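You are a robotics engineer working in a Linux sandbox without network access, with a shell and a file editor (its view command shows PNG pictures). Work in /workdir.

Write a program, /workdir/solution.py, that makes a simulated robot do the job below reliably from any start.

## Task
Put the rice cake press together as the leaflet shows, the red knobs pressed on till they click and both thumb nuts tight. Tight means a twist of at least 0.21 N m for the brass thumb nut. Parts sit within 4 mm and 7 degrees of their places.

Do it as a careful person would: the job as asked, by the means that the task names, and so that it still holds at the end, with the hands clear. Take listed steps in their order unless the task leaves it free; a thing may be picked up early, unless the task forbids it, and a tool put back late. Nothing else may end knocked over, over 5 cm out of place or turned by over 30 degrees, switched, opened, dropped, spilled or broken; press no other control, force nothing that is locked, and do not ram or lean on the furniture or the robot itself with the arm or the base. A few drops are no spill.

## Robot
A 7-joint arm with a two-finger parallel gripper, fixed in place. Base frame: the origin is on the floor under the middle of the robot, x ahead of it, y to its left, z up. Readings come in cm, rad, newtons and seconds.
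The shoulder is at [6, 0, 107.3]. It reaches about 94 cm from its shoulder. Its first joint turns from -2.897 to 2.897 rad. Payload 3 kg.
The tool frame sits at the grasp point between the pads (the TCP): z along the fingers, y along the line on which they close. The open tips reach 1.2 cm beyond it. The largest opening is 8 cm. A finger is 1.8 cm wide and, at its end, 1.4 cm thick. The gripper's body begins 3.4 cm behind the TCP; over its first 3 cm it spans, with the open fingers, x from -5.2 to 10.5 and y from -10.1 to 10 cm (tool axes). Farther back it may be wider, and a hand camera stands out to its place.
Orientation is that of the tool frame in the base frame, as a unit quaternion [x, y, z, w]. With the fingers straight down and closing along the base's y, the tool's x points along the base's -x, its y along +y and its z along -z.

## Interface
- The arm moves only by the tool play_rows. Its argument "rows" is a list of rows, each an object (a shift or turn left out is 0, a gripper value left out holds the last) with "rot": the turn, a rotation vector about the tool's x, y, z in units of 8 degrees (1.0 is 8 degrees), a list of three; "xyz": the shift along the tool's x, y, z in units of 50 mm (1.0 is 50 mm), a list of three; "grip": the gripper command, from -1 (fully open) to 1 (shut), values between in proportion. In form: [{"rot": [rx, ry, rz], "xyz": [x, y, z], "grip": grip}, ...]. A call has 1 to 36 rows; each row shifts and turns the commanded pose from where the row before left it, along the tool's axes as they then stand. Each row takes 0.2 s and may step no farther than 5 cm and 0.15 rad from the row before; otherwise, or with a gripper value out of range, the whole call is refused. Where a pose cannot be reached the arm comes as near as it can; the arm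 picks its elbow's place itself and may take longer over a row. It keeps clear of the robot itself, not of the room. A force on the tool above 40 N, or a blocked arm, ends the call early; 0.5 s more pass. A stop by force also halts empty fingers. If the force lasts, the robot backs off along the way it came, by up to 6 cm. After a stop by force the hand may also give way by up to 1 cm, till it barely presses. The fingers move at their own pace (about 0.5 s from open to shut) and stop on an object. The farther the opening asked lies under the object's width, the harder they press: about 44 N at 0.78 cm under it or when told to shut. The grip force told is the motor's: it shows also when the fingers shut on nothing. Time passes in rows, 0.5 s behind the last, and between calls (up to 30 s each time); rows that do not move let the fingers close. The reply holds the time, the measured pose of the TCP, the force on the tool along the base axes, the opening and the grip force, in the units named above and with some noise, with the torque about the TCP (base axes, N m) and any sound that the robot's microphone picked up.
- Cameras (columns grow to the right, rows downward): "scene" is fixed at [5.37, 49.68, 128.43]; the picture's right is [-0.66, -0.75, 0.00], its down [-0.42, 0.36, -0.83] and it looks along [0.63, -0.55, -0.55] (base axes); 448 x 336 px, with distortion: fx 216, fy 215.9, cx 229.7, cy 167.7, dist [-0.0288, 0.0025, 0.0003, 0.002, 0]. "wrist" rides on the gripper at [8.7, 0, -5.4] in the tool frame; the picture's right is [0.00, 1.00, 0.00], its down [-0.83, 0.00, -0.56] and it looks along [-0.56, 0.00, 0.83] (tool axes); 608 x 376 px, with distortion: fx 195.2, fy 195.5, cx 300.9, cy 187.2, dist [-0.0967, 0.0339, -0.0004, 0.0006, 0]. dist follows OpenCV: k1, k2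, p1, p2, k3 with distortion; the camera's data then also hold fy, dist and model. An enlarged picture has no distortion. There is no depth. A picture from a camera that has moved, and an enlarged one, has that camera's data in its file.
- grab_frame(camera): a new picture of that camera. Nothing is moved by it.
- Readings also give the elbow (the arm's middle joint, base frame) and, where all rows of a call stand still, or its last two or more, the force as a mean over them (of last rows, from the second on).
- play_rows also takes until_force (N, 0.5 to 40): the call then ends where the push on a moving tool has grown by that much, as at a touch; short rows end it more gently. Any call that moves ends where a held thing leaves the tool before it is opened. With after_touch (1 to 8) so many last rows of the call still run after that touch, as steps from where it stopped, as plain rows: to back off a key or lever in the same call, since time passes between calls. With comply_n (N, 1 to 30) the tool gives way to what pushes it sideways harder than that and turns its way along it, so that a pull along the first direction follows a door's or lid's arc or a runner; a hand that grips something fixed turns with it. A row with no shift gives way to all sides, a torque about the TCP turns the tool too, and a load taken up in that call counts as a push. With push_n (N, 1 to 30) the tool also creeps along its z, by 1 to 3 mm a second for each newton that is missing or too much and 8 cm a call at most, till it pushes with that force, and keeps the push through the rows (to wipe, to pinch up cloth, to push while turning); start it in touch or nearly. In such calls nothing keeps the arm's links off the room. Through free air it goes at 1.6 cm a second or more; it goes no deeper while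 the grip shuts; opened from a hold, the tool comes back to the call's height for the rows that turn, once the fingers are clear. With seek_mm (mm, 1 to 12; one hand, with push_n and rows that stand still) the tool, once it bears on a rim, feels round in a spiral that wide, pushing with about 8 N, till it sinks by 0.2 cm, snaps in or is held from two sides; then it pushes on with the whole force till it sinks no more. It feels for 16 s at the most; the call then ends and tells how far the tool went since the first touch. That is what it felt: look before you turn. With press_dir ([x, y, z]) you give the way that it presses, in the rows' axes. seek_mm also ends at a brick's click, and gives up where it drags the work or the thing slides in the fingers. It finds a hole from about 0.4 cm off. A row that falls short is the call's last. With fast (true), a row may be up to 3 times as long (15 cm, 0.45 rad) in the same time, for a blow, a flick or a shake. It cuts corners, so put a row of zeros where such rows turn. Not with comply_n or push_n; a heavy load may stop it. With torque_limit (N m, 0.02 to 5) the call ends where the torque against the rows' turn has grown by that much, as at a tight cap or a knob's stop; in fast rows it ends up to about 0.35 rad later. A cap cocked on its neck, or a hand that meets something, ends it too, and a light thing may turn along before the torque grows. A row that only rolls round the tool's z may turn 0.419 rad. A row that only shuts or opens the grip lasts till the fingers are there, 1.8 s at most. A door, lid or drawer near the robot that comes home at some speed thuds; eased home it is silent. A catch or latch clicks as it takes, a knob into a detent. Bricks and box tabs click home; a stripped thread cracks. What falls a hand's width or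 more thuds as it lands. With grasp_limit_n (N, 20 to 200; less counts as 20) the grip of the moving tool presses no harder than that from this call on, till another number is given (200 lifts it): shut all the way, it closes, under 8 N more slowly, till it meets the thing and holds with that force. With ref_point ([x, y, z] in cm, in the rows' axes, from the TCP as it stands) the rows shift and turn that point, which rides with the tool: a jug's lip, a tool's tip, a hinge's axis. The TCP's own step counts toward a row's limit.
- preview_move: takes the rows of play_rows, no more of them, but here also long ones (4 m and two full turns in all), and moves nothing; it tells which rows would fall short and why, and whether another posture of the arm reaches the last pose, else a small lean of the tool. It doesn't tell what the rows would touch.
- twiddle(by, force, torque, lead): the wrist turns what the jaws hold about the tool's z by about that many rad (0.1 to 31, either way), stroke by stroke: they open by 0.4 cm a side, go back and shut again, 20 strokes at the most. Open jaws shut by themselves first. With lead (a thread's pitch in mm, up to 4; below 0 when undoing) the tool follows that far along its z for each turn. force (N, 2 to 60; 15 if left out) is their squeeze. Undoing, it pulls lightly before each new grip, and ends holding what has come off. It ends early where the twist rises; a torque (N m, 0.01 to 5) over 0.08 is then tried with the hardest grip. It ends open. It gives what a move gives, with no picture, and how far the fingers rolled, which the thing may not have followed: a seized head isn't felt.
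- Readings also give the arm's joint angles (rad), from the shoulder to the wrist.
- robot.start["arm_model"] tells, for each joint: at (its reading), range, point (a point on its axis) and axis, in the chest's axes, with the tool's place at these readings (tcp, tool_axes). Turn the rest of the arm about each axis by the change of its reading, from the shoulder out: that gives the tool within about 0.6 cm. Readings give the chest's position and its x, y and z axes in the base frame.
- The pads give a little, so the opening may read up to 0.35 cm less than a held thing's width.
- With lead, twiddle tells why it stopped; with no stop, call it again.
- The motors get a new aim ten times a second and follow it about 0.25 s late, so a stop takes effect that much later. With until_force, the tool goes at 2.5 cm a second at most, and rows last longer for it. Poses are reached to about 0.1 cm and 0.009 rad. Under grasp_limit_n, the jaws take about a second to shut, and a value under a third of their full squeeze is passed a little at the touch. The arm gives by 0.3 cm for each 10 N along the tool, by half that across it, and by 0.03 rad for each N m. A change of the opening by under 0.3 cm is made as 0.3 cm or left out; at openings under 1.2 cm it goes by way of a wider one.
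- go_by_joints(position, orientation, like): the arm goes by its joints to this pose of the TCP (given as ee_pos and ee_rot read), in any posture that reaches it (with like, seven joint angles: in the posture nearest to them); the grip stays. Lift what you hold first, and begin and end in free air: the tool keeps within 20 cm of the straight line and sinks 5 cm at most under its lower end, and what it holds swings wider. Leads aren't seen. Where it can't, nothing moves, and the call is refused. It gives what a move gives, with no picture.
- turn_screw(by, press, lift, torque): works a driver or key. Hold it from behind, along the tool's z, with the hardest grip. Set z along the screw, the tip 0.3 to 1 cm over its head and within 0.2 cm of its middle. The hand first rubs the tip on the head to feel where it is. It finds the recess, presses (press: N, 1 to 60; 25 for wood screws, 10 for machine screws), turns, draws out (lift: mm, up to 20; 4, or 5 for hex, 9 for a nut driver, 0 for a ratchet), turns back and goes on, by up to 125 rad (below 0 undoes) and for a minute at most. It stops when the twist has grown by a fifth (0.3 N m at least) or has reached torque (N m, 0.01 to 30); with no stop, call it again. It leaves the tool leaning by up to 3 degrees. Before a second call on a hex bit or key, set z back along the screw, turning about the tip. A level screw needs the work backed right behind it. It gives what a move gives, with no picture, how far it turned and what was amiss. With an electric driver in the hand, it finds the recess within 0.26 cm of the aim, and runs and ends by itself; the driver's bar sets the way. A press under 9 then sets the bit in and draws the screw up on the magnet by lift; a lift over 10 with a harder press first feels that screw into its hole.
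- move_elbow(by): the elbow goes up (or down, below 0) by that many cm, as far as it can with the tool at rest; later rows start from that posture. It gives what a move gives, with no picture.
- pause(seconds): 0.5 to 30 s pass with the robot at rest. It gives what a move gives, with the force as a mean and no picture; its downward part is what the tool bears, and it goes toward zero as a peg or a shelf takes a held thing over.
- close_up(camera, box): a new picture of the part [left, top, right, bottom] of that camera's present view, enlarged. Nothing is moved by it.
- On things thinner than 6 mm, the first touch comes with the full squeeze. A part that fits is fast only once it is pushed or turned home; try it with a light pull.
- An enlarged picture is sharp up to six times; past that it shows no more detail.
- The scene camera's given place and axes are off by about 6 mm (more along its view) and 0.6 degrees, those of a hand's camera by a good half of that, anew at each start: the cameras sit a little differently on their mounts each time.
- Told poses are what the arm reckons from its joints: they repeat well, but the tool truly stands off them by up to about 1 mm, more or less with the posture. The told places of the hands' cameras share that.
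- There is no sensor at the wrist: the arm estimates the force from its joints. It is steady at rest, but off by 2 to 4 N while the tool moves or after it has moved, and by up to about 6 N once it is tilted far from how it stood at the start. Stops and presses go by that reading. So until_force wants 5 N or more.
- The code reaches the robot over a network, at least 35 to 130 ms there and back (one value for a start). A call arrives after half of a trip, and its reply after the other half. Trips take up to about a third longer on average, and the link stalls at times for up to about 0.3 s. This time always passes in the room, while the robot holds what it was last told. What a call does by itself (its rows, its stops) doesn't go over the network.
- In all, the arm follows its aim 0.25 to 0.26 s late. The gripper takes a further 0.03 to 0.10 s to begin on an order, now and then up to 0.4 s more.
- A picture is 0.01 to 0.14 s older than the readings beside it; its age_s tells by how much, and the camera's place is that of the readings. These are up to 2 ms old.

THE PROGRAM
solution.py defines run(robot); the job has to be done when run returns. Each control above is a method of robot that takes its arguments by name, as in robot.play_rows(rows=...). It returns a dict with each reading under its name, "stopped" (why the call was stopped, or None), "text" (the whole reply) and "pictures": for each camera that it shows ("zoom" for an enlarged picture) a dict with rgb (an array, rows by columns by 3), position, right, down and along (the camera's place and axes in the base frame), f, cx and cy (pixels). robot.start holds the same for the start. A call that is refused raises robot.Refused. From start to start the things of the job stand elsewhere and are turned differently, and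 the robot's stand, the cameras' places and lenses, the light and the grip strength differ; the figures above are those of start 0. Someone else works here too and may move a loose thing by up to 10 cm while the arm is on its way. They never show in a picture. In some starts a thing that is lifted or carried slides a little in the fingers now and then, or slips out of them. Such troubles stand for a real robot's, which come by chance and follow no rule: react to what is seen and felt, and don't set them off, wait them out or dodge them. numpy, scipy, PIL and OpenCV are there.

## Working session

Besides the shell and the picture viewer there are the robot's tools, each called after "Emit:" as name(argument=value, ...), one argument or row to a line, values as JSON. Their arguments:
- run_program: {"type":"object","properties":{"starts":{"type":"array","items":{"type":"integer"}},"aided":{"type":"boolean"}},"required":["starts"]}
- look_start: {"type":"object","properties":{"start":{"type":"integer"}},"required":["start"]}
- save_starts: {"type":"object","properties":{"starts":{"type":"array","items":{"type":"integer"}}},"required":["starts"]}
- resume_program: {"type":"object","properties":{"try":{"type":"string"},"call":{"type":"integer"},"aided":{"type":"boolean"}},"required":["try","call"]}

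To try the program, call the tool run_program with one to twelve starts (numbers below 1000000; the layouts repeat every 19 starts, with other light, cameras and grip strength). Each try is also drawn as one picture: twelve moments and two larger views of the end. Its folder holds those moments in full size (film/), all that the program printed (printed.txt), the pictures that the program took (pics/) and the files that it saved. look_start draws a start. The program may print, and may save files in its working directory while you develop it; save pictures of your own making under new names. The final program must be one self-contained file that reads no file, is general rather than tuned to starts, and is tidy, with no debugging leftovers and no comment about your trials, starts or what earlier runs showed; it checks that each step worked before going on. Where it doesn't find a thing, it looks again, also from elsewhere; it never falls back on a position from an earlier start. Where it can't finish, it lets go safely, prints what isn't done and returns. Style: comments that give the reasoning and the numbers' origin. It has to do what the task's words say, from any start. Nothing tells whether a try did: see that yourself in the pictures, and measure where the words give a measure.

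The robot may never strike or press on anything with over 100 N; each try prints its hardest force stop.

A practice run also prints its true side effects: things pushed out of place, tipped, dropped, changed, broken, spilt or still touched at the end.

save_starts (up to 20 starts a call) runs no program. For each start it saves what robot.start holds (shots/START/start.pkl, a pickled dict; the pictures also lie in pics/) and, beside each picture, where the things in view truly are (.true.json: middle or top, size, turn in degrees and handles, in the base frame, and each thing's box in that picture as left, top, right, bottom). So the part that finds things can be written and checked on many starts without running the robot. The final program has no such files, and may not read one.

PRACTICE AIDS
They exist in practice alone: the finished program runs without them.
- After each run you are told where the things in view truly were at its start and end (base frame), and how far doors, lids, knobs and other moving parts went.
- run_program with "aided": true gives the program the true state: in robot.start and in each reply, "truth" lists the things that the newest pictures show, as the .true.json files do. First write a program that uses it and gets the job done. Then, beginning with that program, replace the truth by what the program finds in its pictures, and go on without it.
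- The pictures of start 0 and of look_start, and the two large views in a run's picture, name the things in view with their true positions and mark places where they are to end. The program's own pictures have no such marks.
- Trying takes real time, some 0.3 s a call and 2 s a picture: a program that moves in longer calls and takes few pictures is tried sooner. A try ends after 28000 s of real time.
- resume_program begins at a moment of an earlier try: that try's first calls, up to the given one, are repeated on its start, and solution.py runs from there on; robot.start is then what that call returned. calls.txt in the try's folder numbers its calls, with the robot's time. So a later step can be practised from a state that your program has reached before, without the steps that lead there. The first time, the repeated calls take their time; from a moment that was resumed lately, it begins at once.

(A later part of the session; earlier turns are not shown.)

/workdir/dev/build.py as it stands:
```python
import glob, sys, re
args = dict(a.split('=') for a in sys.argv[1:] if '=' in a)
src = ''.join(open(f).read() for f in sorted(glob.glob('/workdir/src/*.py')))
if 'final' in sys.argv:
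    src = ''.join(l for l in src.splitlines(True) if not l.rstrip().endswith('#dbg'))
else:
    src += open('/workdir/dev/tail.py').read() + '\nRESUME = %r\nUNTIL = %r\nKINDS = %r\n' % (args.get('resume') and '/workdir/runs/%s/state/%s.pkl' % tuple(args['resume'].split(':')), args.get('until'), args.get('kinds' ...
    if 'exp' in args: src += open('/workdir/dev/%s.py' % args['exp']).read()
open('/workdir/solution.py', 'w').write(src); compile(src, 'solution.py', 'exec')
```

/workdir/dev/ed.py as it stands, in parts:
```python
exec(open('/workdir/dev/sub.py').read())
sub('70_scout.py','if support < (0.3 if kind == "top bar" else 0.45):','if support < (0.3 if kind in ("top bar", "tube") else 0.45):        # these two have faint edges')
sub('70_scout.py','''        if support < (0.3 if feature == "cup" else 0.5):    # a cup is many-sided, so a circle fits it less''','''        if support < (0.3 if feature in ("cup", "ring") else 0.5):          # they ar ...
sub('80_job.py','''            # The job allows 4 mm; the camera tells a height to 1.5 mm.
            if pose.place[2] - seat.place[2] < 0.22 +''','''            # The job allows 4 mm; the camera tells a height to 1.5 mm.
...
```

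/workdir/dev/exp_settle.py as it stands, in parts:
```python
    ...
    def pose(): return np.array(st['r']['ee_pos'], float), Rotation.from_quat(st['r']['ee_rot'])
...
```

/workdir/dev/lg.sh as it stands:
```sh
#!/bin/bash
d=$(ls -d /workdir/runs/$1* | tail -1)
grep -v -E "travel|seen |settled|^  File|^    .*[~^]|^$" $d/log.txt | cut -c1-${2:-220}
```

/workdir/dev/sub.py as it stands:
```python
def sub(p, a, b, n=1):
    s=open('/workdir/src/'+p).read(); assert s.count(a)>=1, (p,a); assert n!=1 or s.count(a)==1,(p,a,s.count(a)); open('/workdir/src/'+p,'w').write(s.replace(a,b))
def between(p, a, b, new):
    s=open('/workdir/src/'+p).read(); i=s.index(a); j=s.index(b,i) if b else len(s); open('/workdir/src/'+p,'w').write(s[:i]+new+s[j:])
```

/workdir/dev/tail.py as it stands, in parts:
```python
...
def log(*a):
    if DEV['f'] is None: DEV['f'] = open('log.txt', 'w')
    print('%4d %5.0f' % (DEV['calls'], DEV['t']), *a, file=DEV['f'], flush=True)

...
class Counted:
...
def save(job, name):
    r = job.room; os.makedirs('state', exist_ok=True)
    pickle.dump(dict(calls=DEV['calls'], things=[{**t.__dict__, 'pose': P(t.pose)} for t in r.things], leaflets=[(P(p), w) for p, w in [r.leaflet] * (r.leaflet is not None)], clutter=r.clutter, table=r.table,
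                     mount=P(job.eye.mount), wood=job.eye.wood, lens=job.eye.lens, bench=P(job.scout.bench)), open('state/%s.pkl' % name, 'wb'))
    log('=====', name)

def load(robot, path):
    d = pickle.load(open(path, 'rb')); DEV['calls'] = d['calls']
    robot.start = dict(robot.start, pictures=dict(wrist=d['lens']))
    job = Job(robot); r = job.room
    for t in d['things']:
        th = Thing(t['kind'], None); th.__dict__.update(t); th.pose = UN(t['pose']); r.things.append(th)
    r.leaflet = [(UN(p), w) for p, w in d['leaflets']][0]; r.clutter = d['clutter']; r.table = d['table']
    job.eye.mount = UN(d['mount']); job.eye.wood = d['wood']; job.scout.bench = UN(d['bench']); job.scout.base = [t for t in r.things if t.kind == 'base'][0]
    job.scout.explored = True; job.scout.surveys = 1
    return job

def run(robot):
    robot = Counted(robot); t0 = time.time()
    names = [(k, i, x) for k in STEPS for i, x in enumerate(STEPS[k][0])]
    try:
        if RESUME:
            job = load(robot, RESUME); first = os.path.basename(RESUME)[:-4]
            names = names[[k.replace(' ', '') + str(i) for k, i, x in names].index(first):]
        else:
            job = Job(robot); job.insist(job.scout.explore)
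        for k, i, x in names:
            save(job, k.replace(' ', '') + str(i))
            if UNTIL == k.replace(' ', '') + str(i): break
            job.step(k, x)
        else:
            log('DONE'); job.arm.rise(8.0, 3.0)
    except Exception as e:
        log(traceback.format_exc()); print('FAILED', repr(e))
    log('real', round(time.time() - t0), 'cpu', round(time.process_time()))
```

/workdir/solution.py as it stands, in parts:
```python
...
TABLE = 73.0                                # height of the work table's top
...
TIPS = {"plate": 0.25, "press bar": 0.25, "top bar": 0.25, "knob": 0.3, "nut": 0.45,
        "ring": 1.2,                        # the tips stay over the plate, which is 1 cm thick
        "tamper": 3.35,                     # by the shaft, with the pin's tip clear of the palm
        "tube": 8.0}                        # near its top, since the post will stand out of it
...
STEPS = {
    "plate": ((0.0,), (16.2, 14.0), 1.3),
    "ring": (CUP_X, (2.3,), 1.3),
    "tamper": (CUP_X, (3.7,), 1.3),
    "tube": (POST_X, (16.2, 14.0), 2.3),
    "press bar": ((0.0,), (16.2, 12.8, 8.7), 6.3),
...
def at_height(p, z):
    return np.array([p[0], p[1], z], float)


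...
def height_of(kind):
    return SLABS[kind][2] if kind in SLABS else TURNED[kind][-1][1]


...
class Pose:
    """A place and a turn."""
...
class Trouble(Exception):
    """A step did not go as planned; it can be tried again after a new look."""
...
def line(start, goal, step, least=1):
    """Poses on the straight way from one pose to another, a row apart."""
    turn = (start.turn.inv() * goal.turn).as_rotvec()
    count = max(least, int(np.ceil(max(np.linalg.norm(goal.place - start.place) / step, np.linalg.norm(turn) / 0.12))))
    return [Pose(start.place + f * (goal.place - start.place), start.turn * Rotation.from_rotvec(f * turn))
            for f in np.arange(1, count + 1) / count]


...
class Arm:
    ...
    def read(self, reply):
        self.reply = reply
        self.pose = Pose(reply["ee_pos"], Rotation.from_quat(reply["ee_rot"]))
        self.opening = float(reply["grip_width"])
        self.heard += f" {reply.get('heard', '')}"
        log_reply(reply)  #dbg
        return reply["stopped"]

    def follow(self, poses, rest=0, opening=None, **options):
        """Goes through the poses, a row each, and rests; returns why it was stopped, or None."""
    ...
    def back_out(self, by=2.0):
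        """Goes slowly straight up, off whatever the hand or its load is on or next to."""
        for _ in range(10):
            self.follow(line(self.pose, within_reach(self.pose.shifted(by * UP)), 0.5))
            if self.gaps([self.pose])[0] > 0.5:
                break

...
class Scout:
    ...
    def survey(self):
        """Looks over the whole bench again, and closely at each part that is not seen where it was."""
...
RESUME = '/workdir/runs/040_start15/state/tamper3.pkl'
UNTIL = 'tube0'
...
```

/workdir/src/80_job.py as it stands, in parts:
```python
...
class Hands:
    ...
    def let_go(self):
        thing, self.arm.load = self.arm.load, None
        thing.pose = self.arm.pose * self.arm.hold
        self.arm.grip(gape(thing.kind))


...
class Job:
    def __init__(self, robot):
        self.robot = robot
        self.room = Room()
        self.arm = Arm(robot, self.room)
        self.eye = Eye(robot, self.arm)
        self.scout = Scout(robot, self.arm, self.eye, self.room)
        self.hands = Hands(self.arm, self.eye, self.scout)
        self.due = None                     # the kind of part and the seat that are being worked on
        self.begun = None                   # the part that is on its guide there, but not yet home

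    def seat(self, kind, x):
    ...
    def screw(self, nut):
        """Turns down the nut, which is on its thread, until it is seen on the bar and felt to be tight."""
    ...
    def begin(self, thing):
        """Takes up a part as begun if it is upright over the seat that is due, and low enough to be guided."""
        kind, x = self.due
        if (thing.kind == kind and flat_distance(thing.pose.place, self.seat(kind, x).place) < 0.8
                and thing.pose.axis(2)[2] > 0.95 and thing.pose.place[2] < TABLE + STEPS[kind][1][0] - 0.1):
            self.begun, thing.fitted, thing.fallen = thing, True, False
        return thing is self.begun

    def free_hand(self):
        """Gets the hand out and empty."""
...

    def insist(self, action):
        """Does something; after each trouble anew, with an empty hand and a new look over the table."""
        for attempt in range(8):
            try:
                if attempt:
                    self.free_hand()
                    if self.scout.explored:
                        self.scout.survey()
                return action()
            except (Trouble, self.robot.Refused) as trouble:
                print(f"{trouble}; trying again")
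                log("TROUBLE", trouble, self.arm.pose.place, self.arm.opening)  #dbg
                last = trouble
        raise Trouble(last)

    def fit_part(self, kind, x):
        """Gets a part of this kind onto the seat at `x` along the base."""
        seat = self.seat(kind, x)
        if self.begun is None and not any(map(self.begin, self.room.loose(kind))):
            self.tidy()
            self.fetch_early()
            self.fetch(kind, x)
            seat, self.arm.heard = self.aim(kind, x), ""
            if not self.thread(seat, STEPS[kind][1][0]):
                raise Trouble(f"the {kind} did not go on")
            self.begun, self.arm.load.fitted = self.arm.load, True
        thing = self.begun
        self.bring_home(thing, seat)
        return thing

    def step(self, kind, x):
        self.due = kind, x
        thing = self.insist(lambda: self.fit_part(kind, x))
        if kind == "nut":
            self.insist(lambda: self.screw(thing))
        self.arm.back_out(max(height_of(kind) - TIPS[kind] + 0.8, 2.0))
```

Emit:
resume_program(
  try="040_start15",
  call=324,
)

```text
start 15: the program ran to its end; ended at 607 s after 34 calls; force stops 0; side effects: none; picture: runs/048_start15/film.png
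truly, at the start (base frame, cm): press base middle [71.8, -1.9, 81.1], turned -93.0 degrees; green mould plate middle [60.9, 3.0, 73.5], turned -93.0 degrees; yellow press bar middle [52.0, 3.9, 73.6], turned -92.0 degrees; wooden top bar middle [45.7, 4.8, 73.6], turned -88.0 degrees; steel mould ring middle [61.4, 44.3, 74.2], turned -22.0 degrees; white tamper middle [55.5, -19.8, 76.7], turned 57.0 degrees; steel mould ring middle [46.3, 41.0, 74.2], turned -60.0 degrees; white tamper middle [44.3, -18.4, 76.7], turned 46.0 degrees; steel mould ring middle [76.9, 47.7, 74.2], turned -140.0 degrees; white tamper middle [49.4, -29.5, 76.7], turned 61.0 degrees; steel mould ring middle [82.5, 34.3, 74.2], turned 77.0 degrees; white tamper middle [85.1, -31.8, 76.7], turned 139.0 degrees; guide tube middle [69.4, 34.4, 79.4], turned -89.0 degrees; guide tube middle [69.5, 28.4, 79.4], turned -89.0 degrees; red knob middle [78.6, -29.9, 73.9], turned 78.0 degrees; red knob middle [63.0, -18.1, 73.9], turned 17.0 degrees
truly, at the end (base frame, cm): press base middle [71.8, -1.9, 81.1], turned -93.0 degrees; green mould plate middle [71.7, -2.0, 74.8], turned -93.0 degrees; yellow press bar middle [52.0, 3.9, 73.6], turned -92.0 degrees; wooden top bar middle [45.7, 4.8, 73.6], turned -88.0 degrees; steel mould ring middle [71.9, 1.5, 75.5], turned -61.0 degrees; white tamper middle [71.6, -5.3, 78.0], turned 79.0 degrees; steel mould ring middle [71.3, -12.1, 75.5], turned 51.0 degrees; white tamper middle [71.9, 1.4, 78.0], turned 92.0 degrees; steel mould ring middle [71.6, -5.3, 75.5], turned -51.0 degrees; white tamper middle [71.3, -12.1, 78.0], turned 74.0 degrees; red knob middle [78.6, -29.9, 73.9], turned 78.0 degrees; red knob middle [63.0, -18.1, 73.9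], turned 17.0 degrees; red knob middle [61.5, -25.9, 73.9], turned 33.0 degrees; red knob middle [72.3, -33.3, 73.9], turned -169.0 degrees; brass thumb nut middle [54.1, 34.6, 73.8], turned 131.0 degrees; brass thumb nut middle [55.8, 26.2, 73.8], turned 135.0 degrees
```

```bash
cd /workdir; dev/lg.sh 048_start15 170 | grep -v -E "stopped in|hold " | head -40
```

```text
 324   545 ===== tamper3
 324   545 CLEAR tamper tamper [ 85.09 -31.8   73.  ]
 326   551 located tamper [ 85.03 -31.83  73.  ] 0.0 0.87
 326   551 grasp tamper 34 34 69.8
 328   554 last look [-0.09  0.05  0.  ] 0.84
 330   558 gripped tamper 1.69 31.1
 335   567 aside tamper [ 49.73 -32.84  73.  ] 0.13 tilt 34 34 lean 0 q [-1.22  0.69  0.45  2.    0.34  0.81 -2.3 ]
 339   574 located tamper [ 49.74 -32.92  73.  ] 0.0 0.92
 339   574 grasp tamper 109 8 47.8
 341   576 last look [-0.05  0.06  0.  ] 0.87
 343   582 gripped tamper 1.69 30.7
 348   593 measured ring [ 71.25 -12.11  74.3 ] [-0.12  0.05] 0.93 from [-3.   3.8 25.1]
 348   593 aim tamper -40 8 0.7
 355   603 home tamper 0.0 0.03 [0.5, -1.4, 2.4]
 357   605 after tamper [ 0.    0.05 -0.  ] 0.95 0.0
 358   607 ===== tube0
 358   607 real 78 cpu 5
```

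```bash
cd /workdir; python3 - <<'EOF'
exec(open('/workdir/dev/sub.py').read())
J='80_job.py'
sub(J,"""        self.due = None                     # the kind of part and the seat that are being worked on
        self.begun = None                   # the part that is on its guide there, but not yet home
""","""        self.todo = [(kind, x) for kind, (places, _, _) in STEPS.items() for x in places]
        self.begun = None                   # the part that is on its guide at the next seat, but not yet home
        # A picture that shows nothing of what is sought may also leave an array empty.
        self.mishaps = (Trouble, robot.Refused, ValueError, IndexError, cv2.error)
""")
sub(J,"""        kind, x = self.due
        if (thing.kind == kind and""","""        kind, x = self.todo[0]
        if (thing.kind == kind and""")
between(J,"    def insist(self, action):","    def fit_part(",'''    def insist(self, action):
        """Does something; after each trouble anew, with an empty hand and a new look over the table."""
        for attempt in range(10):
            try:
                if attempt:
                    self.free_hand()
                    if self.scout.explored:
                        self.scout.survey()
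                return action()
            except self.mishaps as trouble:
                print(f"Looking again, since {trouble}.")
                log("TROUBLE", trouble, self.arm.pose.place, self.arm.opening, "" if isinstance(trouble, Trouble) else traceback.format_exc())  #dbg
                last = trouble
        raise Trouble(last)

''')
between(J,"    def step(self, kind, x):","",'''    def step(self, kind, x):
        thing = self.insist(lambda: self.fit_part(kind, x))
        if kind == "nut":
            # Tightening the second nut may settle the bar under the first, so that one is then tried again.
            for nut in [thing] + [other for other in self.room.things if other.kind == kind and other.fitted and other is not thing]:
                self.insist(lambda: self.screw(nut))
        self.arm.back_out(max(height_of(kind) - TIPS[kind] + 0.8, 2.0))

    def build(self):
        if not self.scout.explored:  #dbg
            self.insist(self.scout.explore)  #dbg
        self.insist(self.scout.explore)  #fin
        while self.todo:
            self.step(*self.todo[0])
            del self.todo[0]

    def withdraw(self):
        """Leaves the hand empty and clear of everything."""
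        arm = self.arm
        try:
            if self.todo:
                self.free_hand()
        except self.mishaps:
            if arm.load is not None:        # no free spot could be reached, so it is set on what is under it
                arm.follow(line(arm.pose, Pose(at_height(arm.pose.place, TABLE), arm.pose.turn), 0.4), until_force=7.0)
                self.hands.let_go()
        arm.back_out(8.0)


def run(robot):
    job = Job(robot)
    try:
        job.build()
        print("The press is put together: the knobs have clicked and both nuts are tight.")
    except job.mishaps as trouble:
        print(f"Giving up, since {trouble}. Not done: {', '.join(kind for kind, _ in job.todo)}.")
    job.withdraw()
''')
s=open('dev/tail.py').read()
i=s.index('def run(robot):')
s=s[:i]+'''_Job, _run, _step = Job, run, Job.step
NAMES = [k.replace(' ', '') + str(i) for k in STEPS for i, x in enumerate(STEPS[k][0])]
class Until(BaseException): pass
def step(job, k, x):
    name = NAMES[-len(job.todo)]; save(job, name)
    if UNTIL == name: raise Until()
    _step(job, k, x)
    if len(job.todo) == 1: log('DONE')
Job.step = step
def run(robot):
    global Job
    robot = Counted(robot); t0 = time.time()
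    try:
        if RESUME:
            job = load(robot, RESUME); Job = lambda r: job
        _run(robot)
    except Until: pass
    except Exception as e:
        log(traceback.format_exc()); print('FAILED', repr(e))
    log('real', round(time.time() - t0), 'cpu', round(time.process_time()))
'''
s=s.replace("    job.scout.explored = True; job.scout.surveys = 1\n","    job.scout.explored = True; job.scout.surveys = 1; del job.todo[:NAMES.index(os.path.basename(path)[:-4])]\n")
open('dev/tail.py','w').write(s)
b=open('dev/build.py').read()
b=b.replace("""    src = ''.join(l for l in src.splitlines(True) if not l.rstrip().endswith('#dbg'))
else:
""","""    src = ''.join(l for l in src.splitlines(True) if not l.rstrip().endswith('#dbg')).replace('  #fin', '')
else:
    src = ''.join(l for l in src.splitlines(True) if not l.rstrip().endswith('#fin'))
""")
open('dev/build.py','w').write(b)
EOF
grep -n "self.due" src/*; python3 dev/build.py final; python3 -m pyflakes solution.py 2>&1 | head; wc solution.py; python3 dev/build.py
```

```text
python3.13: No module named pyflakes
  2354  15208 120827 solution.py
```

Emit:
run_program(
  starts=[19,20,22,26,27,28,29,31,32,34,35,37],
)

```text
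start 19: the program ran to its end; ended at 1370 s after 639 calls; force stops 0; side effects: none; picture: runs/049_start19/film.png
truly, at the start (base frame, cm): press base middle [74.3, -4.4, 81.1], turned -88.0 degrees; green mould plate middle [63.3, -2.3, 73.5], turned 90.0 degrees; yellow press bar middle [55.6, -3.2, 73.6], turned -87.0 degrees; wooden top bar middle [49.5, -6.3, 73.6], turned -93.0 degrees; steel mould ring middle [59.6, 19.5, 74.2], turned 40.0 degrees; white tamper middle [61.1, -39.2, 76.7], turned -6.0 degrees; steel mould ring middle [63.3, 28.6, 74.2], turned -111.0 degrees; white tamper middle [71.8, -28.2, 76.7], turned 154.0 degrees; steel mould ring middle [91.1, 22.9, 74.2], turned -116.0 degrees; white tamper middle [84.1, -45.0, 76.7], turned 47.0 degrees; steel mould ring middle [74.4, 40.1, 74.2], turned -28.0 degrees; white tamper middle [54.1, -35.7, 76.7], turned 32.0 degrees; guide tube middle [78.9, 28.2, 79.4], turned -93.0 degrees; guide tube middle [78.6, 22.2, 79.4], turned -93.0 degrees; red knob middle [83.9, -29.5, 73.9], turned -8.0 degrees; red knob middle [61.4, -22.4, 73.9], turned -23.0 degrees
truly, at the end (base frame, cm): press base middle [74.3, -4.4, 81.1], turned -88.0 degrees; green mould plate middle [74.4, -4.5, 74.8], turned 92.0 degrees; yellow press bar middle [74.4, -4.4, 79.9], turned -88.0 degrees; wooden top bar middle [74.4, -4.4, 86.4], turned -88.0 degrees; steel mould ring middle [74.0, 5.6, 75.5], turned 134.0 degrees; white tamper middle [74.4, -1.0, 78.0], turned 28.0 degrees; steel mould ring middle [74.4, -1.1, 75.5], turned -140.0 degrees; white tamper middle [74.5, -7.9, 78.0], turned 174.0 degrees; steel mould ring middle [74.7, -14.6, 75.5], turned 14.0 degrees; white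 tamper middle [74.7, -14.6, 78.0], turned -149.0 degrees; steel mould ring middle [74.6, -7.9, 75.5], turned -66.0 degrees; white tamper middle [73.9, 5.7, 78.0], turned 61.0 degrees; guide tube middle [74.9, -19.6, 80.5], turned -120.0 degrees; guide tube middle [73.9, 10.8, 80.5], turned -102.0 degrees; red knob middle [74.7, -14.6, 81.5], turned -89.0 degrees; red knob middle [73.9, 5.7, 81.5], turned 26.0 degrees
The press is put together: the knobs have clicked and both nuts are tight.

start 20: the program ran to its end; ended at 1504 s after 696 calls; force stops 0; side effects: none; picture: runs/049_start20/film.png
truly, at the start (base frame, cm): press base middle [45.3, 45.5, 81.1], turned 137.0 degrees; green mould plate middle [37.3, 37.6, 73.5], turned -45.0 degrees; yellow press bar middle [32.5, 32.4, 73.6], turned -47.0 degrees; wooden top bar middle [28.9, 28.6, 73.6], turned -45.0 degrees; steel mould ring middle [14.4, 45.0, 74.2], turned -25.0 degrees; white tamper middle [57.4, 24.7, 76.7], turned 96.0 degrees; steel mould ring middle [13.0, 56.1, 74.2], turned 79.0 degrees; white tamper middle [55.6, 1.9, 76.7], turned -139.0 degrees; steel mould ring middle [24.4, 82.1, 74.2], turned 71.0 degrees; white tamper middle [68.5, 34.1, 76.7], turned -109.0 degrees; steel mould ring middle [21.4, 52.6, 74.2], turned 127.0 degrees; white tamper middle [72.6, 16.3, 76.7], turned 76.0 degrees; guide tube middle [24.1, 70.5, 79.4], turned -50.0 degrees; guide tube middle [28.0, 65.9, 79.4], turned -50.0 degrees; red knob middle [61.0, 9.9, 73.9], turned 76.0 degrees; red knob middle [52.1, 10.3, 73.9], turned 103.0 degrees
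truly, at the end (base frame, cm): press base middle [45.3, 45.5, 81.1], turned 137.0 degrees; green mould plate middle [45.4, 45.5, 74.8], turned -43.0 degrees; yellow press bar middle [45.4, 45.6, 79.9], turned -43.0 degrees; wooden top bar middle [45.3, 45.6, 86.4], turned -43.0 degrees; steel mould ring middle [38.0, 52.6, 75.5], turned -24.0 degrees; white tamper middle [42.7, 47.9, 78.0], turned 125.0 degrees; steel mould ring middle [47.9, 43.2, 75.5], turned 48.0 degrees; white tamper middle [37.9, 52.5, 78.0], turned 172.0 degrees; steel mould ring middle [52.8, 38.7, 75.5], turned -74.0 degrees; white tamper middle [52.8, 38.7, 78.0], turned -37.0 degrees; steel mould ring middle [42.8, 47.9, 75.5], turned -108.0 degrees; white tamper middle [47.9, 43.3, 78.0], turned 117.0 degrees; guide tube middle [56.5, 35.2, 80.5], turned -103.0 degrees; guide tube middle [34.2, 55.9, 80.5], turned -59.0 degrees; red knob middle [42.7, 47.9, 81.5], turned 81.0 degrees; red knob middle [37.9, 52.5, 81.5], turned 179.0 degrees
Looking again, since the nut slipped out.
Looking again, since the nut slipped out.
The press is put together: the knobs have clicked and both nuts are tight.

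start 22: the program ran to its end; ended at 1390 s after 626 calls; force stops 0; side effects: none; picture: runs/049_start22/film.png
truly, at the start (base frame, cm): press base middle [70.6, 8.0, 81.1], turned -93.0 degrees; green mould plate middle [60.4, 3.0, 73.5], turned -89.0 degrees; yellow press bar middle [52.7, 9.4, 73.6], turned -94.0 degrees; wooden top bar middle [44.5, 6.9, 73.6], turned -88.0 degrees; steel mould ring middle [49.7, 32.4, 74.2], turned 19.0 degrees; white tamper middle [45.4, -14.9, 76.7], turned -135.0 degrees; steel mould ring middle [67.9, 48.9, 74.2], turned -85.0 degrees; white tamper middle [59.3, -33.1, 76.7], turned -10.0 degrees; steel mould ring middle [44.5, 48.3, 74.2], turned 48.0 degrees; white tamper middle [74.5, -28.0, 76.7], turned 173.0 degrees; steel mould ring middle [58.0, 51.9, 74.2], turned -58.0 degrees; white tamper middle [52.0, -32.4, 76.7], turned -159.0 degrees; guide tube middle [63.8, 40.7, 79.4], turned -97.0 degrees; guide tube middle [63.0, 34.8, 79.4], turned -97.0 degrees; red knob middle [79.1, 6.8, 73.9], turned 51.0 degrees; red knob middle [61.2, -17.7, 73.9], turned -168.0 degrees
truly, at the end (base frame, cm): press base middle [70.6, 8.0, 81.1], turned -93.0 degrees; green mould plate middle [70.6, 8.0, 74.8], turned -93.0 degrees; yellow press bar middle [70.6, 7.9, 79.9], turned -93.0 degrees; wooden top bar middle [70.6, 8.0, 86.4], turned -93.0 degrees; steel mould ring middle [71.2, 18.2, 75.5], turned 30.0 degrees; white tamper middle [71.2, 18.1, 78.0], turned -102.0 degrees; steel mould ring middle [70.1, -2.2, 75.5], turned -172.0 degrees; white tamper middle [70.3, 4.6, 78.0], turned 29.0 degrees; steel mould ring middle [70.8, 11.4, 75.5], turned 9.0 degrees; steel mould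 ring middle [70.3, 4.6, 75.5], turned -97.0 degrees; white tamper middle [70.8, 11.3, 78.0], turned -156.0 degrees; guide tube middle [69.8, -7.2, 80.5], turned -136.0 degrees; guide tube middle [71.3, 23.2, 80.5], turned -112.0 degrees; red knob middle [71.2, 18.1, 81.5], turned 81.0 degrees; red knob middle [70.8, 11.3, 81.5], turned -180.0 degrees; red knob middle [70.3, 4.6, 81.5], turned -5.0 degrees
The press is put together: the knobs have clicked and both nuts are tight.

start 26: the program ran to its end; ended at 1415 s after 682 calls; force stops 0; side effects: none; picture: runs/049_start26/film.png
truly, at the start (base frame, cm): press base middle [31.1, 52.3, 81.1], turned -47.0 degrees; green mould plate middle [23.4, 45.6, 73.5], turned -44.0 degrees; yellow press bar middle [19.5, 38.0, 73.6], turned -46.0 degrees; wooden top bar middle [17.3, 31.2, 73.6], turned -44.0 degrees; steel mould ring middle [2.6, 53.9, 74.2], turned 104.0 degrees; white tamper middle [49.0, 34.9, 76.7], turned -72.0 degrees; steel mould ring middle [-15.0, 68.3, 74.2], turned -98.0 degrees; white tamper middle [55.3, 19.4, 76.7], turned -53.0 degrees; steel mould ring middle [9.1, 70.1, 74.2], turned -166.0 degrees; white tamper middle [38.3, 16.3, 76.7], turned 144.0 degrees; steel mould ring middle [-2.5, 82.3, 74.2], turned 54.0 degrees; white tamper middle [46.5, 8.4, 76.7], turned -67.0 degrees; guide tube middle [13.5, 83.6, 79.4], turned -73.0 degrees; guide tube middle [15.2, 77.9, 79.4], turned -73.0 degrees; red knob middle [46.1, 25.9, 73.9], turned 64.0 degrees; red knob middle [39.2, 29.7, 73.9], turned 122.0 degrees
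truly, at the end (base frame, cm): press base middle [31.1, 52.3, 81.1], turned -47.0 degrees; green mould plate middle [31.1, 52.2, 74.8], turned -47.0 degrees; yellow press bar middle [31.1, 52.3, 79.9], turned -47.0 degrees; wooden top bar middle [31.1, 52.3, 86.4], turned -47.0 degrees; steel mould ring middle [24.2, 59.7, 75.5], turned 111.0 degrees; steel mould ring middle [33.5, 49.8, 75.5], turned -151.0 degrees; white tamper middle [33.6, 49.9, 78.0], turned 1.0 degrees; steel mould ring middle [28.8, 54.7, 75.5], turned -175.0 degrees; white tamper middle [24.2, 59.8, 78.0], turned -149.0 degrees; white tamper middle [28.9, 54.8, 78.0], turned -89.0 degrees; red knob middle [28.9, 54.8, 81.5], turned 95.0 degrees; red knob middle [24.2, 59.8, 81.5], turned 9.0 degrees; red knob middle [33.6, 49.9, 81.5], turned 88.0 degrees; brass thumb nut middle [20.8, 63.4, 87.8], turned 142.0 degrees; peg board middle [14.3, 80.8, 75.0], turned -73.0 degrees; leaflet middle [51.9, 56.8, 86.3], turned -47.0 degrees
Looking again, since the ring slipped out.
Looking again, since the ring slipped out.
Looking again, since the nut slipped out.
The press is put together: the knobs have clicked and both nuts are tight.

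start 27: the program ran to its end; ended at 1351 s after 671 calls; force stops 0; side effects: none; picture: runs/049_start27/film.png
truly, at the start (base frame, cm): press base middle [67.9, 31.4, 81.1], turned -45.0 degrees; green mould plate middle [41.6, 42.8, 73.5], turned 134.0 degrees; yellow press bar middle [37.5, 35.0, 73.6], turned -42.0 degrees; wooden top bar middle [32.1, 31.7, 73.6], turned -44.0 degrees; steel mould ring middle [11.8, 69.6, 74.2], turned -167.0 degrees; white tamper middle [52.9, 20.7, 76.7], turned -37.0 degrees; steel mould ring middle [18.9, 64.3, 74.2], turned 179.0 degrees; white tamper middle [66.4, 15.8, 76.7], turned -29.0 degrees; steel mould ring middle [25.6, 56.6, 74.2], turned -132.0 degrees; white tamper middle [58.4, 7.8, 76.7], turned -66.0 degrees; steel mould ring middle [33.0, 76.3, 74.2], turned 163.0 degrees; white tamper middle [74.1, 12.6, 76.7], turned 30.0 degrees; guide tube middle [27.6, 69.9, 79.4], turned -51.0 degrees; guide tube middle [31.3, 65.2, 79.4], turned -51.0 degrees; red knob middle [79.1, 41.8, 73.9], turned 15.0 degrees; red knob middle [59.4, 28.1, 73.9], turned -57.0 degrees
truly, at the end (base frame, cm): press base middle [67.8, 31.4, 81.1], turned -45.0 degrees; green mould plate middle [67.8, 31.3, 74.8], turned 134.0 degrees; yellow press bar middle [67.8, 31.4, 79.9], turned -46.0 degrees; wooden top bar middle [67.9, 31.4, 86.4], turned -46.0 degrees; steel mould ring middle [70.2, 28.9, 75.5], turned 130.0 degrees; white tamper middle [60.7, 38.8, 78.0], turned 140.0 degrees; steel mould ring middle [65.4, 33.7, 75.5], turned 134.0 degrees; white tamper middle [70.1, 28.9, 78.0], turned -14.0 degrees; steel mould ring middle [60.7, 38.7, 75.5], turned -158.0 degrees; white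 tamper middle [65.4, 33.8, 78.0], turned -51.0 degrees; steel mould ring middle [75.0, 24.1, 75.5], turned 88.0 degrees; white tamper middle [75.0, 24.2, 78.0], turned 20.0 degrees; guide tube middle [78.5, 20.6, 80.5], turned -110.0 degrees; guide tube middle [57.2, 42.3, 80.5], turned -80.0 degrees; red knob middle [70.1, 28.9, 81.5], turned 68.0 degrees; red knob middle [65.4, 33.8, 81.5], turned -68.0 degrees
Looking again, since the knob has moved.
The press is put together: the knobs have clicked and both nuts are tight.

start 28: the program ran to its end; ended at 1270 s after 591 calls; force stops 0; side effects: none; picture: runs/049_start28/film.png
truly, at the start (base frame, cm): press base middle [53.5, 53.5, 81.1], turned -45.0 degrees; green mould plate middle [49.7, 43.4, 73.5], turned -47.0 degrees; yellow press bar middle [43.7, 37.9, 73.6], turned -41.0 degrees; wooden top bar middle [38.6, 31.7, 73.6], turned -45.0 degrees; steel mould ring middle [16.6, 75.5, 74.2], turned 118.0 degrees; white tamper middle [67.0, 27.9, 76.7], turned -89.0 degrees; steel mould ring middle [18.0, 64.0, 74.2], turned 146.0 degrees; white tamper middle [59.8, 16.2, 76.7], turned 24.0 degrees; steel mould ring middle [35.1, 59.1, 74.2], turned 116.0 degrees; white tamper middle [74.6, 31.8, 76.7], turned -117.0 degrees; steel mould ring middle [24.0, 52.4, 74.2], turned -34.0 degrees; white tamper middle [80.9, 45.8, 76.7], turned 2.0 degrees; guide tube middle [32.2, 80.7, 79.4], turned -23.0 degrees; guide tube middle [37.7, 78.3, 79.4], turned -23.0 degrees; red knob middle [70.1, 20.7, 73.9], turned 150.0 degrees; red knob middle [76.2, 24.7, 73.9], turned 39.0 degrees
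truly, at the end (base frame, cm): press base middle [53.5, 53.5, 81.1], turned -45.0 degrees; green mould plate middle [53.5, 53.5, 74.8], turned -45.0 degrees; yellow press bar middle [53.5, 53.6, 79.9], turned -45.0 degrees; wooden top bar middle [53.5, 53.6, 86.4], turned -45.0 degrees; steel mould ring middle [60.7, 46.3, 75.5], turned -66.0 degrees; white tamper middle [51.1, 55.9, 78.0], turned -62.0 degrees; steel mould ring middle [51.1, 55.9, 75.5], turned 119.0 degrees; white tamper middle [46.3, 60.8, 78.0], turned 51.0 degrees; steel mould ring middle [55.9, 51.1, 75.5], turned 100.0 degrees; white tamper middle [55.9, 51.2, 78.0], turned -91.0 degrees; steel mould ring middle [46.4, 60.8, 75.5], turned -13.0 degrees; white tamper middle [60.7, 46.4, 78.0], turned -28.0 degrees; guide tube middle [64.3, 42.8, 80.5], turned -52.0 degrees; guide tube middle [42.8, 64.4, 80.5], turned -38.0 degrees; red knob middle [55.9, 51.2, 81.5], turned 176.0 degrees; red knob middle [51.1, 55.9, 81.5], turned -171.0 degrees
Looking again, since the tamper has moved.
The press is put together: the knobs have clicked and both nuts are tight.

start 29: the program ran to its end; ended at 1502 s after 720 calls; force stops 0; side effects: none; picture: runs/049_start29/film.png
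truly, at the start (base frame, cm): press base middle [36.2, 48.3, 81.1], turned -40.0 degrees; green mould plate middle [27.5, 41.2, 73.5], turned -44.0 degrees; yellow press bar middle [26.2, 33.3, 73.6], turned -45.0 degrees; wooden top bar middle [19.2, 30.2, 73.6], turned -44.0 degrees; steel mould ring middle [6.1, 50.7, 74.2], turned 101.0 degrees; white tamper middle [33.9, 15.0, 76.7], turned -39.0 degrees; steel mould ring middle [19.3, 82.3, 74.2], turned 46.0 degrees; white tamper middle [53.6, 18.2, 76.7], turned -17.0 degrees; steel mould ring middle [-1.4, 68.1, 74.2], turned 106.0 degrees; white tamper middle [45.6, 5.2, 76.7], turned 0.0 degrees; steel mould ring middle [3.9, 73.7, 74.2], turned -59.0 degrees; white tamper middle [52.0, 26.5, 76.7], turned -126.0 degrees; guide tube middle [13.0, 70.6, 79.4], turned -56.0 degrees; guide tube middle [16.4, 65.7, 79.4], turned -56.0 degrees; red knob middle [61.2, 42.2, 73.9], turned 79.0 degrees; red knob middle [40.9, 17.1, 73.9], turned 5.0 degrees
truly, at the end (base frame, cm): press base middle [36.2, 48.3, 81.1], turned -40.0 degrees; green mould plate middle [36.2, 48.4, 74.8], turned -41.0 degrees; yellow press bar middle [36.2, 48.4, 79.9], turned -41.0 degrees; wooden top bar middle [36.2, 48.4, 86.4], turned -40.0 degrees; steel mould ring middle [28.5, 55.0, 75.5], turned 108.0 degrees; white tamper middle [28.5, 54.9, 78.0], turned -110.0 degrees; steel mould ring middle [43.8, 41.7, 75.5], turned -86.0 degrees; white tamper middle [38.8, 46.3, 78.0], turned 26.0 degrees; steel mould ring middle [33.6, 50.6, 75.5], turned 72.0 degrees; white tamper middle [33.6, 50.6, 78.0], turned 19.0 degrees; steel mould ring middle [38.8, 46.2, 75.5], turned 56.0 degrees; white tamper middle [43.8,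 41.7, 78.0], turned 164.0 degrees; guide tube middle [47.8, 38.4, 80.5], turned -92.0 degrees; guide tube middle [24.7, 58.2, 80.5], turned -64.0 degrees; red knob middle [38.8, 46.3, 81.5], turned 81.0 degrees; red knob middle [28.5, 54.9, 81.5], turned -103.0 degrees
Looking again, since the tamper has moved.
Looking again, since the top bar slipped out.
The press is put together: the knobs have clicked and both nuts are tight.

start 31: the program ran to its end; ended at 1276 s after 632 calls; force stops 0; side effects: none; picture: runs/049_start31/film.png
truly, at the start (base frame, cm): press base middle [67.2, 8.3, 81.1], turned -101.0 degrees; green mould plate middle [54.0, 9.0, 73.5], turned -90.0 degrees; yellow press bar middle [45.4, 8.0, 73.6], turned -91.0 degrees; wooden top bar middle [38.8, 5.6, 73.6], turned -88.0 degrees; steel mould ring middle [39.7, 30.7, 74.2], turned 162.0 degrees; white tamper middle [64.0, -14.4, 76.7], turned 53.0 degrees; steel mould ring middle [48.4, 30.7, 74.2], turned -91.0 degrees; white tamper middle [52.6, -30.1, 76.7], turned 113.0 degrees; steel mould ring middle [40.6, 47.9, 74.2], turned 87.0 degrees; white tamper middle [46.5, -13.7, 76.7], turned 123.0 degrees; steel mould ring middle [49.7, 44.3, 74.2], turned -11.0 degrees; white tamper middle [63.3, -27.3, 76.7], turned 173.0 degrees; guide tube middle [61.7, 38.8, 79.4], turned -99.0 degrees; guide tube middle [60.8, 32.9, 79.4], turned -99.0 degrees; red knob middle [72.1, -18.2, 73.9], turned 146.0 degrees; red knob middle [52.8, -22.8, 73.9], turned -126.0 degrees
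truly, at the end (base frame, cm): press base middle [67.2, 8.3, 81.1], turned -101.0 degrees; green mould plate middle [67.1, 8.3, 74.8], turned -101.0 degrees; yellow press bar middle [67.2, 8.4, 79.9], turned -101.0 degrees; wooden top bar middle [67.2, 8.3, 86.4], turned -101.0 degrees; steel mould ring middle [69.1, 18.3, 75.5], turned 146.0 degrees; white tamper middle [66.5, 5.0, 78.0], turned 72.0 degrees; steel mould ring middle [67.8, 11.7, 75.5], turned -114.0 degrees; white tamper middle [67.7, 11.7, 78.0], turned 83.0 degrees; steel mould ring middle [66.5, 5.0, 75.5], turned 40.0 degrees; white tamper middle [69.2, 18.2, 78.0], turned -80.0 degrees; steel mould ring middle [65.2, -1.6, 75.5], turned 158.0 degrees; white tamper middle [65.3, -1.6, 78.0], turned -149.0 degrees; guide tube middle [64.2, -6.6, 80.5], turned -140.0 degrees; guide tube middle [70.1, 23.3, 80.5], turned -108.0 degrees; red knob middle [66.5, 5.0, 81.5], turned 172.0 degrees; red knob middle [67.7, 11.7, 81.5], turned -95.0 degrees
Looking again, since the tamper has moved.
The press is put together: the knobs have clicked and both nuts are tight.

start 32: the program ran to its end; ended at 1279 s after 618 calls; force stops 0; side effects: none; picture: runs/049_start32/film.png
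truly, at the start (base frame, cm): press base middle [45.3, 38.5, 81.1], turned -42.0 degrees; green mould plate middle [38.7, 29.7, 73.5], turned -48.0 degrees; yellow press bar middle [33.4, 24.9, 73.6], turned -45.0 degrees; wooden top bar middle [28.8, 20.9, 73.6], turned -49.0 degrees; steel mould ring middle [12.3, 37.7, 74.2], turned -161.0 degrees; white tamper middle [52.3, 12.7, 76.7], turned 137.0 degrees; steel mould ring middle [3.1, 46.6, 74.2], turned -162.0 degrees; white tamper middle [64.9, 18.2, 76.7], turned 81.0 degrees; steel mould ring middle [10.1, 54.5, 74.2], turned 140.0 degrees; white tamper middle [59.0, 3.9, 76.7], turned -40.0 degrees; steel mould ring middle [18.4, 49.2, 74.2], turned -15.0 degrees; white tamper middle [70.6, 9.2, 76.7], turned 52.0 degrees; guide tube middle [22.3, 58.6, 79.4], turned -13.0 degrees; guide tube middle [28.1, 57.2, 79.4], turned -13.0 degrees; red knob middle [54.3, 6.8, 73.9], turned -149.0 degrees; red knob middle [56.1, 19.0, 73.9], turned 107.0 degrees
truly, at the end (base frame, cm): press base middle [45.3, 38.5, 81.1], turned -42.0 degrees; green mould plate middle [45.4, 38.5, 74.8], turned -42.0 degrees; yellow press bar middle [45.4, 38.5, 79.9], turned -42.0 degrees; wooden top bar middle [45.3, 38.4, 86.4], turned -42.0 degrees; steel mould ring middle [37.9, 45.4, 75.5], turned -175.0 degrees; white tamper middle [37.9, 45.4, 78.0], turned 161.0 degrees; steel mould ring middle [42.8, 40.8, 75.5], turned 153.0 degrees; white tamper middle [48.0, 36.2, 78.0], turned 110.0 degrees; steel mould ring middle [52.9, 31.6, 75.5], turned -83.0 degrees; white tamper middle [42.8, 40.9, 78.0], turned 3.0 degrees; steel mould ring middle [47.9, 36.2, 75.5], turned -51.0 degrees; white tamper middle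 [52.9, 31.6, 78.0], turned 88.0 degrees; guide tube middle [34.1, 48.7, 80.5], turned -27.0 degrees; guide tube middle [56.6, 28.3, 80.5], turned -54.0 degrees; red knob middle [37.9, 45.4, 81.5], turned 108.0 degrees; red knob middle [42.8, 40.9, 81.5], turned 137.0 degrees
The press is put together: the knobs have clicked and both nuts are tight.

start 34: the program ran to its end; ended at 1820 s after 849 calls; force stops 0; side effects: none; picture: runs/049_start34/film.png
truly, at the start (base frame, cm): press base middle [71.8, -1.9, 81.1], turned -93.0 degrees; green mould plate middle [60.9, 3.0, 73.5], turned -93.0 degrees; yellow press bar middle [52.0, 3.9, 73.6], turned -92.0 degrees; wooden top bar middle [45.7, 4.8, 73.6], turned -88.0 degrees; steel mould ring middle [61.4, 44.3, 74.2], turned -22.0 degrees; white tamper middle [55.5, -19.8, 76.7], turned 57.0 degrees; steel mould ring middle [46.3, 41.0, 74.2], turned -60.0 degrees; white tamper middle [44.3, -18.4, 76.7], turned 46.0 degrees; steel mould ring middle [76.9, 47.7, 74.2], turned -140.0 degrees; white tamper middle [49.4, -29.5, 76.7], turned 61.0 degrees; steel mould ring middle [82.5, 34.3, 74.2], turned 77.0 degrees; white tamper middle [85.1, -31.8, 76.7], turned 139.0 degrees; guide tube middle [69.4, 34.4, 79.4], turned -89.0 degrees; guide tube middle [69.5, 28.4, 79.4], turned -89.0 degrees; red knob middle [78.6, -29.9, 73.9], turned 78.0 degrees; red knob middle [63.0, -18.1, 73.9], turned 17.0 degrees
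truly, at the end (base frame, cm): press base middle [71.8, -1.9, 81.1], turned -93.0 degrees; green mould plate middle [71.9, -1.9, 74.8], turned -92.0 degrees; yellow press bar middle [71.8, -1.9, 79.9], turned -93.0 degrees; wooden top bar middle [71.8, -1.9, 86.4], turned -93.0 degrees; steel mould ring middle [72.0, 1.5, 75.5], turned -55.0 degrees; white tamper middle [71.7, -5.2, 78.0], turned 81.0 degrees; steel mould ring middle [72.4, 8.3, 75.5], turned -146.0 degrees; white tamper middle [72.4, 8.3, 78.0], turned -22.0 degrees; steel mould ring middle [71.5, -12.1, 75.5], turned 57.0 degrees; white tamper middle [71.9, 1.5, 78.0], turned 89.0 degrees; steel mould ring middle [71.7, -5.3, 75.5], turned -47.0 degrees; white tamper middle [71.4, -12.1, 78.0], turned 13.0 degrees; guide tube middle [71.2, -17.1, 80.5], turned -126.0 degrees; guide tube middle [72.5, 13.2, 80.5], turned -99.0 degrees; red knob middle [71.4, -12.1, 81.5], turned -38.0 degrees; red knob middle [72.4, 8.3, 81.5], turned 15.0 degrees
Looking again, since the tamper slipped out.
Looking again, since the tamper slipped out.
Looking again, since the nut slipped out.
Looking again, since the nut slipped out.
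The press is put together: the knobs have clicked and both nuts are tight.

start 35: the program ran to its end; ended at 1440 s after 681 calls; force stops 0; side effects: none; picture: runs/049_start35/film.png
truly, at the start (base frame, cm): press base middle [47.0, 43.6, 81.1], turned -44.0 degrees; green mould plate middle [41.0, 35.0, 73.5], turned 134.0 degrees; yellow press bar middle [34.9, 29.8, 73.6], turned -48.0 degrees; wooden top bar middle [22.6, 31.7, 73.6], turned -47.0 degrees; steel mould ring middle [4.8, 67.1, 74.2], turned -131.0 degrees; white tamper middle [75.3, 29.0, 76.7], turned 136.0 degrees; steel mould ring middle [10.2, 57.6, 74.2], turned -146.0 degrees; white tamper middle [61.6, 8.1, 76.7], turned -149.0 degrees; steel mould ring middle [16.6, 70.6, 74.2], turned 123.0 degrees; white tamper middle [66.4, 24.7, 76.7], turned 151.0 degrees; steel mould ring middle [36.7, 78.1, 74.2], turned -152.0 degrees; white tamper middle [70.4, 15.0, 76.7], turned -38.0 degrees; guide tube middle [27.4, 69.0, 79.4], turned -48.0 degrees; guide tube middle [31.4, 64.6, 79.4], turned -48.0 degrees; red knob middle [64.7, 38.4, 73.9], turned -11.0 degrees; red knob middle [52.3, 51.4, 73.9], turned -178.0 degrees
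truly, at the end (base frame, cm): press base middle [47.0, 43.6, 81.1], turned -44.0 degrees; green mould plate middle [46.9, 43.5, 74.8], turned 136.0 degrees; yellow press bar middle [46.9, 43.5, 79.9], turned -44.0 degrees; wooden top bar middle [47.0, 43.6, 86.4], turned -44.0 degrees; steel mould ring middle [44.5, 45.9, 75.5], turned 155.0 degrees; white tamper middle [54.2, 36.4, 78.0], turned 61.0 degrees; steel mould ring middle [39.7, 50.7, 75.5], turned -142.0 degrees; white tamper middle [39.7, 50.7, 78.0], turned -130.0 degrees; steel mould ring middle [49.4, 41.2, 75.5], turned 85.0 degrees; white tamper middle [44.5, 45.9, 78.0], turned 165.0 degrees; steel mould ring middle [54.3, 36.5, 75.5], turned 133.0 degrees; white tamper middle [49.4, 41.1, 78.0], turned 25.0 degrees; guide tube middle [57.8, 33.0, 80.5], turned -104.0 degrees; guide tube middle [36.0, 54.2, 80.5], turned -59.0 degrees; red knob middle [49.4, 41.1, 81.5], turned 24.0 degrees; red knob middle [44.5, 45.9, 81.5], turned 90.0 degrees
Looking again, since the tamper slipped out.
Looking again, since the knob did not go on.
Looking again, since the nut slipped out.
The press is put together: the knobs have clicked and both nuts are tight.

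start 37: the program ran to its end; ended at 1475 s after 698 calls; force stops 0; side effects: none; picture: runs/049_start37/film.png
truly, at the start (base frame, cm): press base middle [42.7, 53.1, 81.1], turned -38.0 degrees; green mould plate middle [34.1, 42.8, 73.5], turned -46.0 degrees; yellow press bar middle [36.1, 31.2, 73.6], turned -46.0 degrees; wooden top bar middle [21.9, 36.0, 73.6], turned -46.0 degrees; steel mould ring middle [4.8, 50.8, 74.2], turned -164.0 degrees; white tamper middle [43.8, 12.0, 76.7], turned 50.0 degrees; steel mould ring middle [6.5, 63.1, 74.2], turned -102.0 degrees; white tamper middle [48.4, 27.2, 76.7], turned 121.0 degrees; steel mould ring middle [9.5, 79.5, 74.2], turned 64.0 degrees; white tamper middle [61.5, 14.9, 76.7], turned -83.0 degrees; steel mould ring middle [-1.4, 59.0, 74.2], turned -135.0 degrees; white tamper middle [68.3, 33.6, 76.7], turned 109.0 degrees; guide tube middle [21.9, 76.5, 79.4], turned -47.0 degrees; guide tube middle [26.0, 72.1, 79.4], turned -47.0 degrees; red knob middle [83.1, 28.8, 73.9], turned 86.0 degrees; red knob middle [78.9, 38.1, 73.9], turned 115.0 degrees
truly, at the end (base frame, cm): press base middle [42.7, 53.1, 81.1], turned -38.0 degrees; green mould plate middle [42.8, 53.1, 74.8], turned -38.0 degrees; yellow press bar middle [42.8, 53.1, 79.9], turned -38.0 degrees; wooden top bar middle [42.8, 53.1, 86.4], turned -38.0 degrees; steel mould ring middle [34.8, 59.4, 75.5], turned -160.0 degrees; white tamper middle [34.8, 59.4, 78.0], turned 90.0 degrees; steel mould ring middle [45.5, 51.0, 75.5], turned -139.0 degrees; white tamper middle [40.1, 55.2, 78.0], turned 143.0 degrees; steel mould ring middle [50.8, 46.9, 75.5], turned 0.0 degrees; white tamper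 middle [45.6, 51.0, 78.0], turned -37.0 degrees; steel mould ring middle [40.1, 55.2, 75.5], turned -173.0 degrees; white tamper middle [50.7, 46.9, 78.0], turned -2.0 degrees; guide tube middle [54.7, 43.7, 80.5], turned -90.0 degrees; guide tube middle [30.7, 62.5, 80.5], turned -61.0 degrees; red knob middle [50.7, 46.9, 81.5], turned 71.0 degrees; red knob middle [45.6, 51.0, 81.5], turned -134.0 degrees
Looking again, since the ring slipped out.
Looking again, since the tamper has moved.
The press is put together: the knobs have clicked and both nuts are tight.
```

```bash
cd /workdir; cp -r src src_bak8; ls runs/049_start19 runs/049_start19/film; for d in runs/049_*; do echo -n "$d: "; python3 - $d <<'EOF'
import sys,re
L=open(sys.argv[1]+'/log.txt').read()
tw=[eval(m) for m in re.findall(r'twist (\[.*\])',L)]
print('twist',[round(max(b-a for a,b in zip(t[:4],t[4:])),2) for t in tw],'snaps',L.count("'snap'"),'leant',L.count('leant'),'heard',sorted(set(re.findall(r"'heard': '([^']*)'",L))),'REGRIP',L.count('REGRIP'),'SHORT',L.count('SHORT'),'SOUGHT',L.count('SOUGHT'),re.findall(r'real \d+ cpu \d+',L))
EOF
done; cat dev/m1.py
```

```text
runs/049_start19:
calls.txt
film
film.png
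fits
log.txt
pics
printed.txt
solution.py
state
views

runs/049_start19/film:
00_0s.png
01_49s.png
02_86s.png
03_136s.png
04_194s.png
05_281s.png
06_388s.png
07_556s.png
08_775s.png
09_908s.png
10_1123s.png
11_1370s.png
runs/049_start19: twist [0.42, 0.35, 0.61] snaps 4 leant 0 heard ['snap'] REGRIP 0 SHORT 0 SOUGHT 0 ['real 2698 cpu 85']
runs/049_start20: twist [0.72, 0.57, 0.41] snaps 4 leant 0 heard ['snap'] REGRIP 0 SHORT 0 SOUGHT 1 ['real 2909 cpu 105']
runs/049_start22: twist [0.24, 0.45, 0.46, 0.44] snaps 4 leant 0 heard ['snap'] REGRIP 0 SHORT 0 SOUGHT 2 ['real 2950 cpu 49']
runs/049_start26: twist [0.34, 0.22, 0.36, 0.36] snaps 4 leant 0 heard ['snap', 'thud'] REGRIP 0 SHORT 0 SOUGHT 0 ['real 2730 cpu 93']
runs/049_start27: twist [0.36, 0.52, 0.27, 0.38] snaps 4 leant 0 heard ['snap'] REGRIP 0 SHORT 0 SOUGHT 1 ['real 2617 cpu 64']
runs/049_start28: twist [0.42, 0.37, 0.33] snaps 4 leant 0 heard ['snap'] REGRIP 0 SHORT 0 SOUGHT 0 ['real 2500 cpu 82']
runs/049_start29: twist [0.31, 0.33, 0.3, 0.48, 0.64] snaps 4 leant 0 heard ['snap'] REGRIP 0 SHORT 0 SOUGHT 3 ['real 3089 cpu 94']
runs/049_start31: twist [0.66, 0.5, 0.31, 0.58] snaps 4 leant 0 heard ['snap'] REGRIP 0 SHORT 0 SOUGHT 0 ['real 2566 cpu 64']
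runs/049_start32: twist [0.67, 0.37, 0.69] snaps 4 leant 0 heard ['snap'] REGRIP 0 SHORT 0 SOUGHT 0 ['real 2604 cpu 56']
runs/049_start34: twist [0.78, 0.87, 0.17, 0.75] snaps 4 leant 0 heard ['snap', 'thud'] REGRIP 0 SHORT 0 SOUGHT 1 ['real 3495 cpu 215']
runs/049_start35: twist [0.37, 0.44, 0.25, 0.4] snaps 4 leant 0 heard ['snap', 'thud'] REGRIP 0 SHORT 0 SOUGHT 1 ['real 3043 cpu 94']
runs/049_start37: twist [0.28, 0.38, 0.42, 0.32, 0.42] snaps 4 leant 0 heard ['snap', 'thud'] REGRIP 1 SHORT 0 SOUGHT 0 ['real 3108 cpu 89']
import cv2,sys,numpy as np
ims=[cv2.imread(f) for f in sys.argv[2:]]
cv2.imwrite('/workdir/v/'+sys.argv[1],np.vstack(ims))
```

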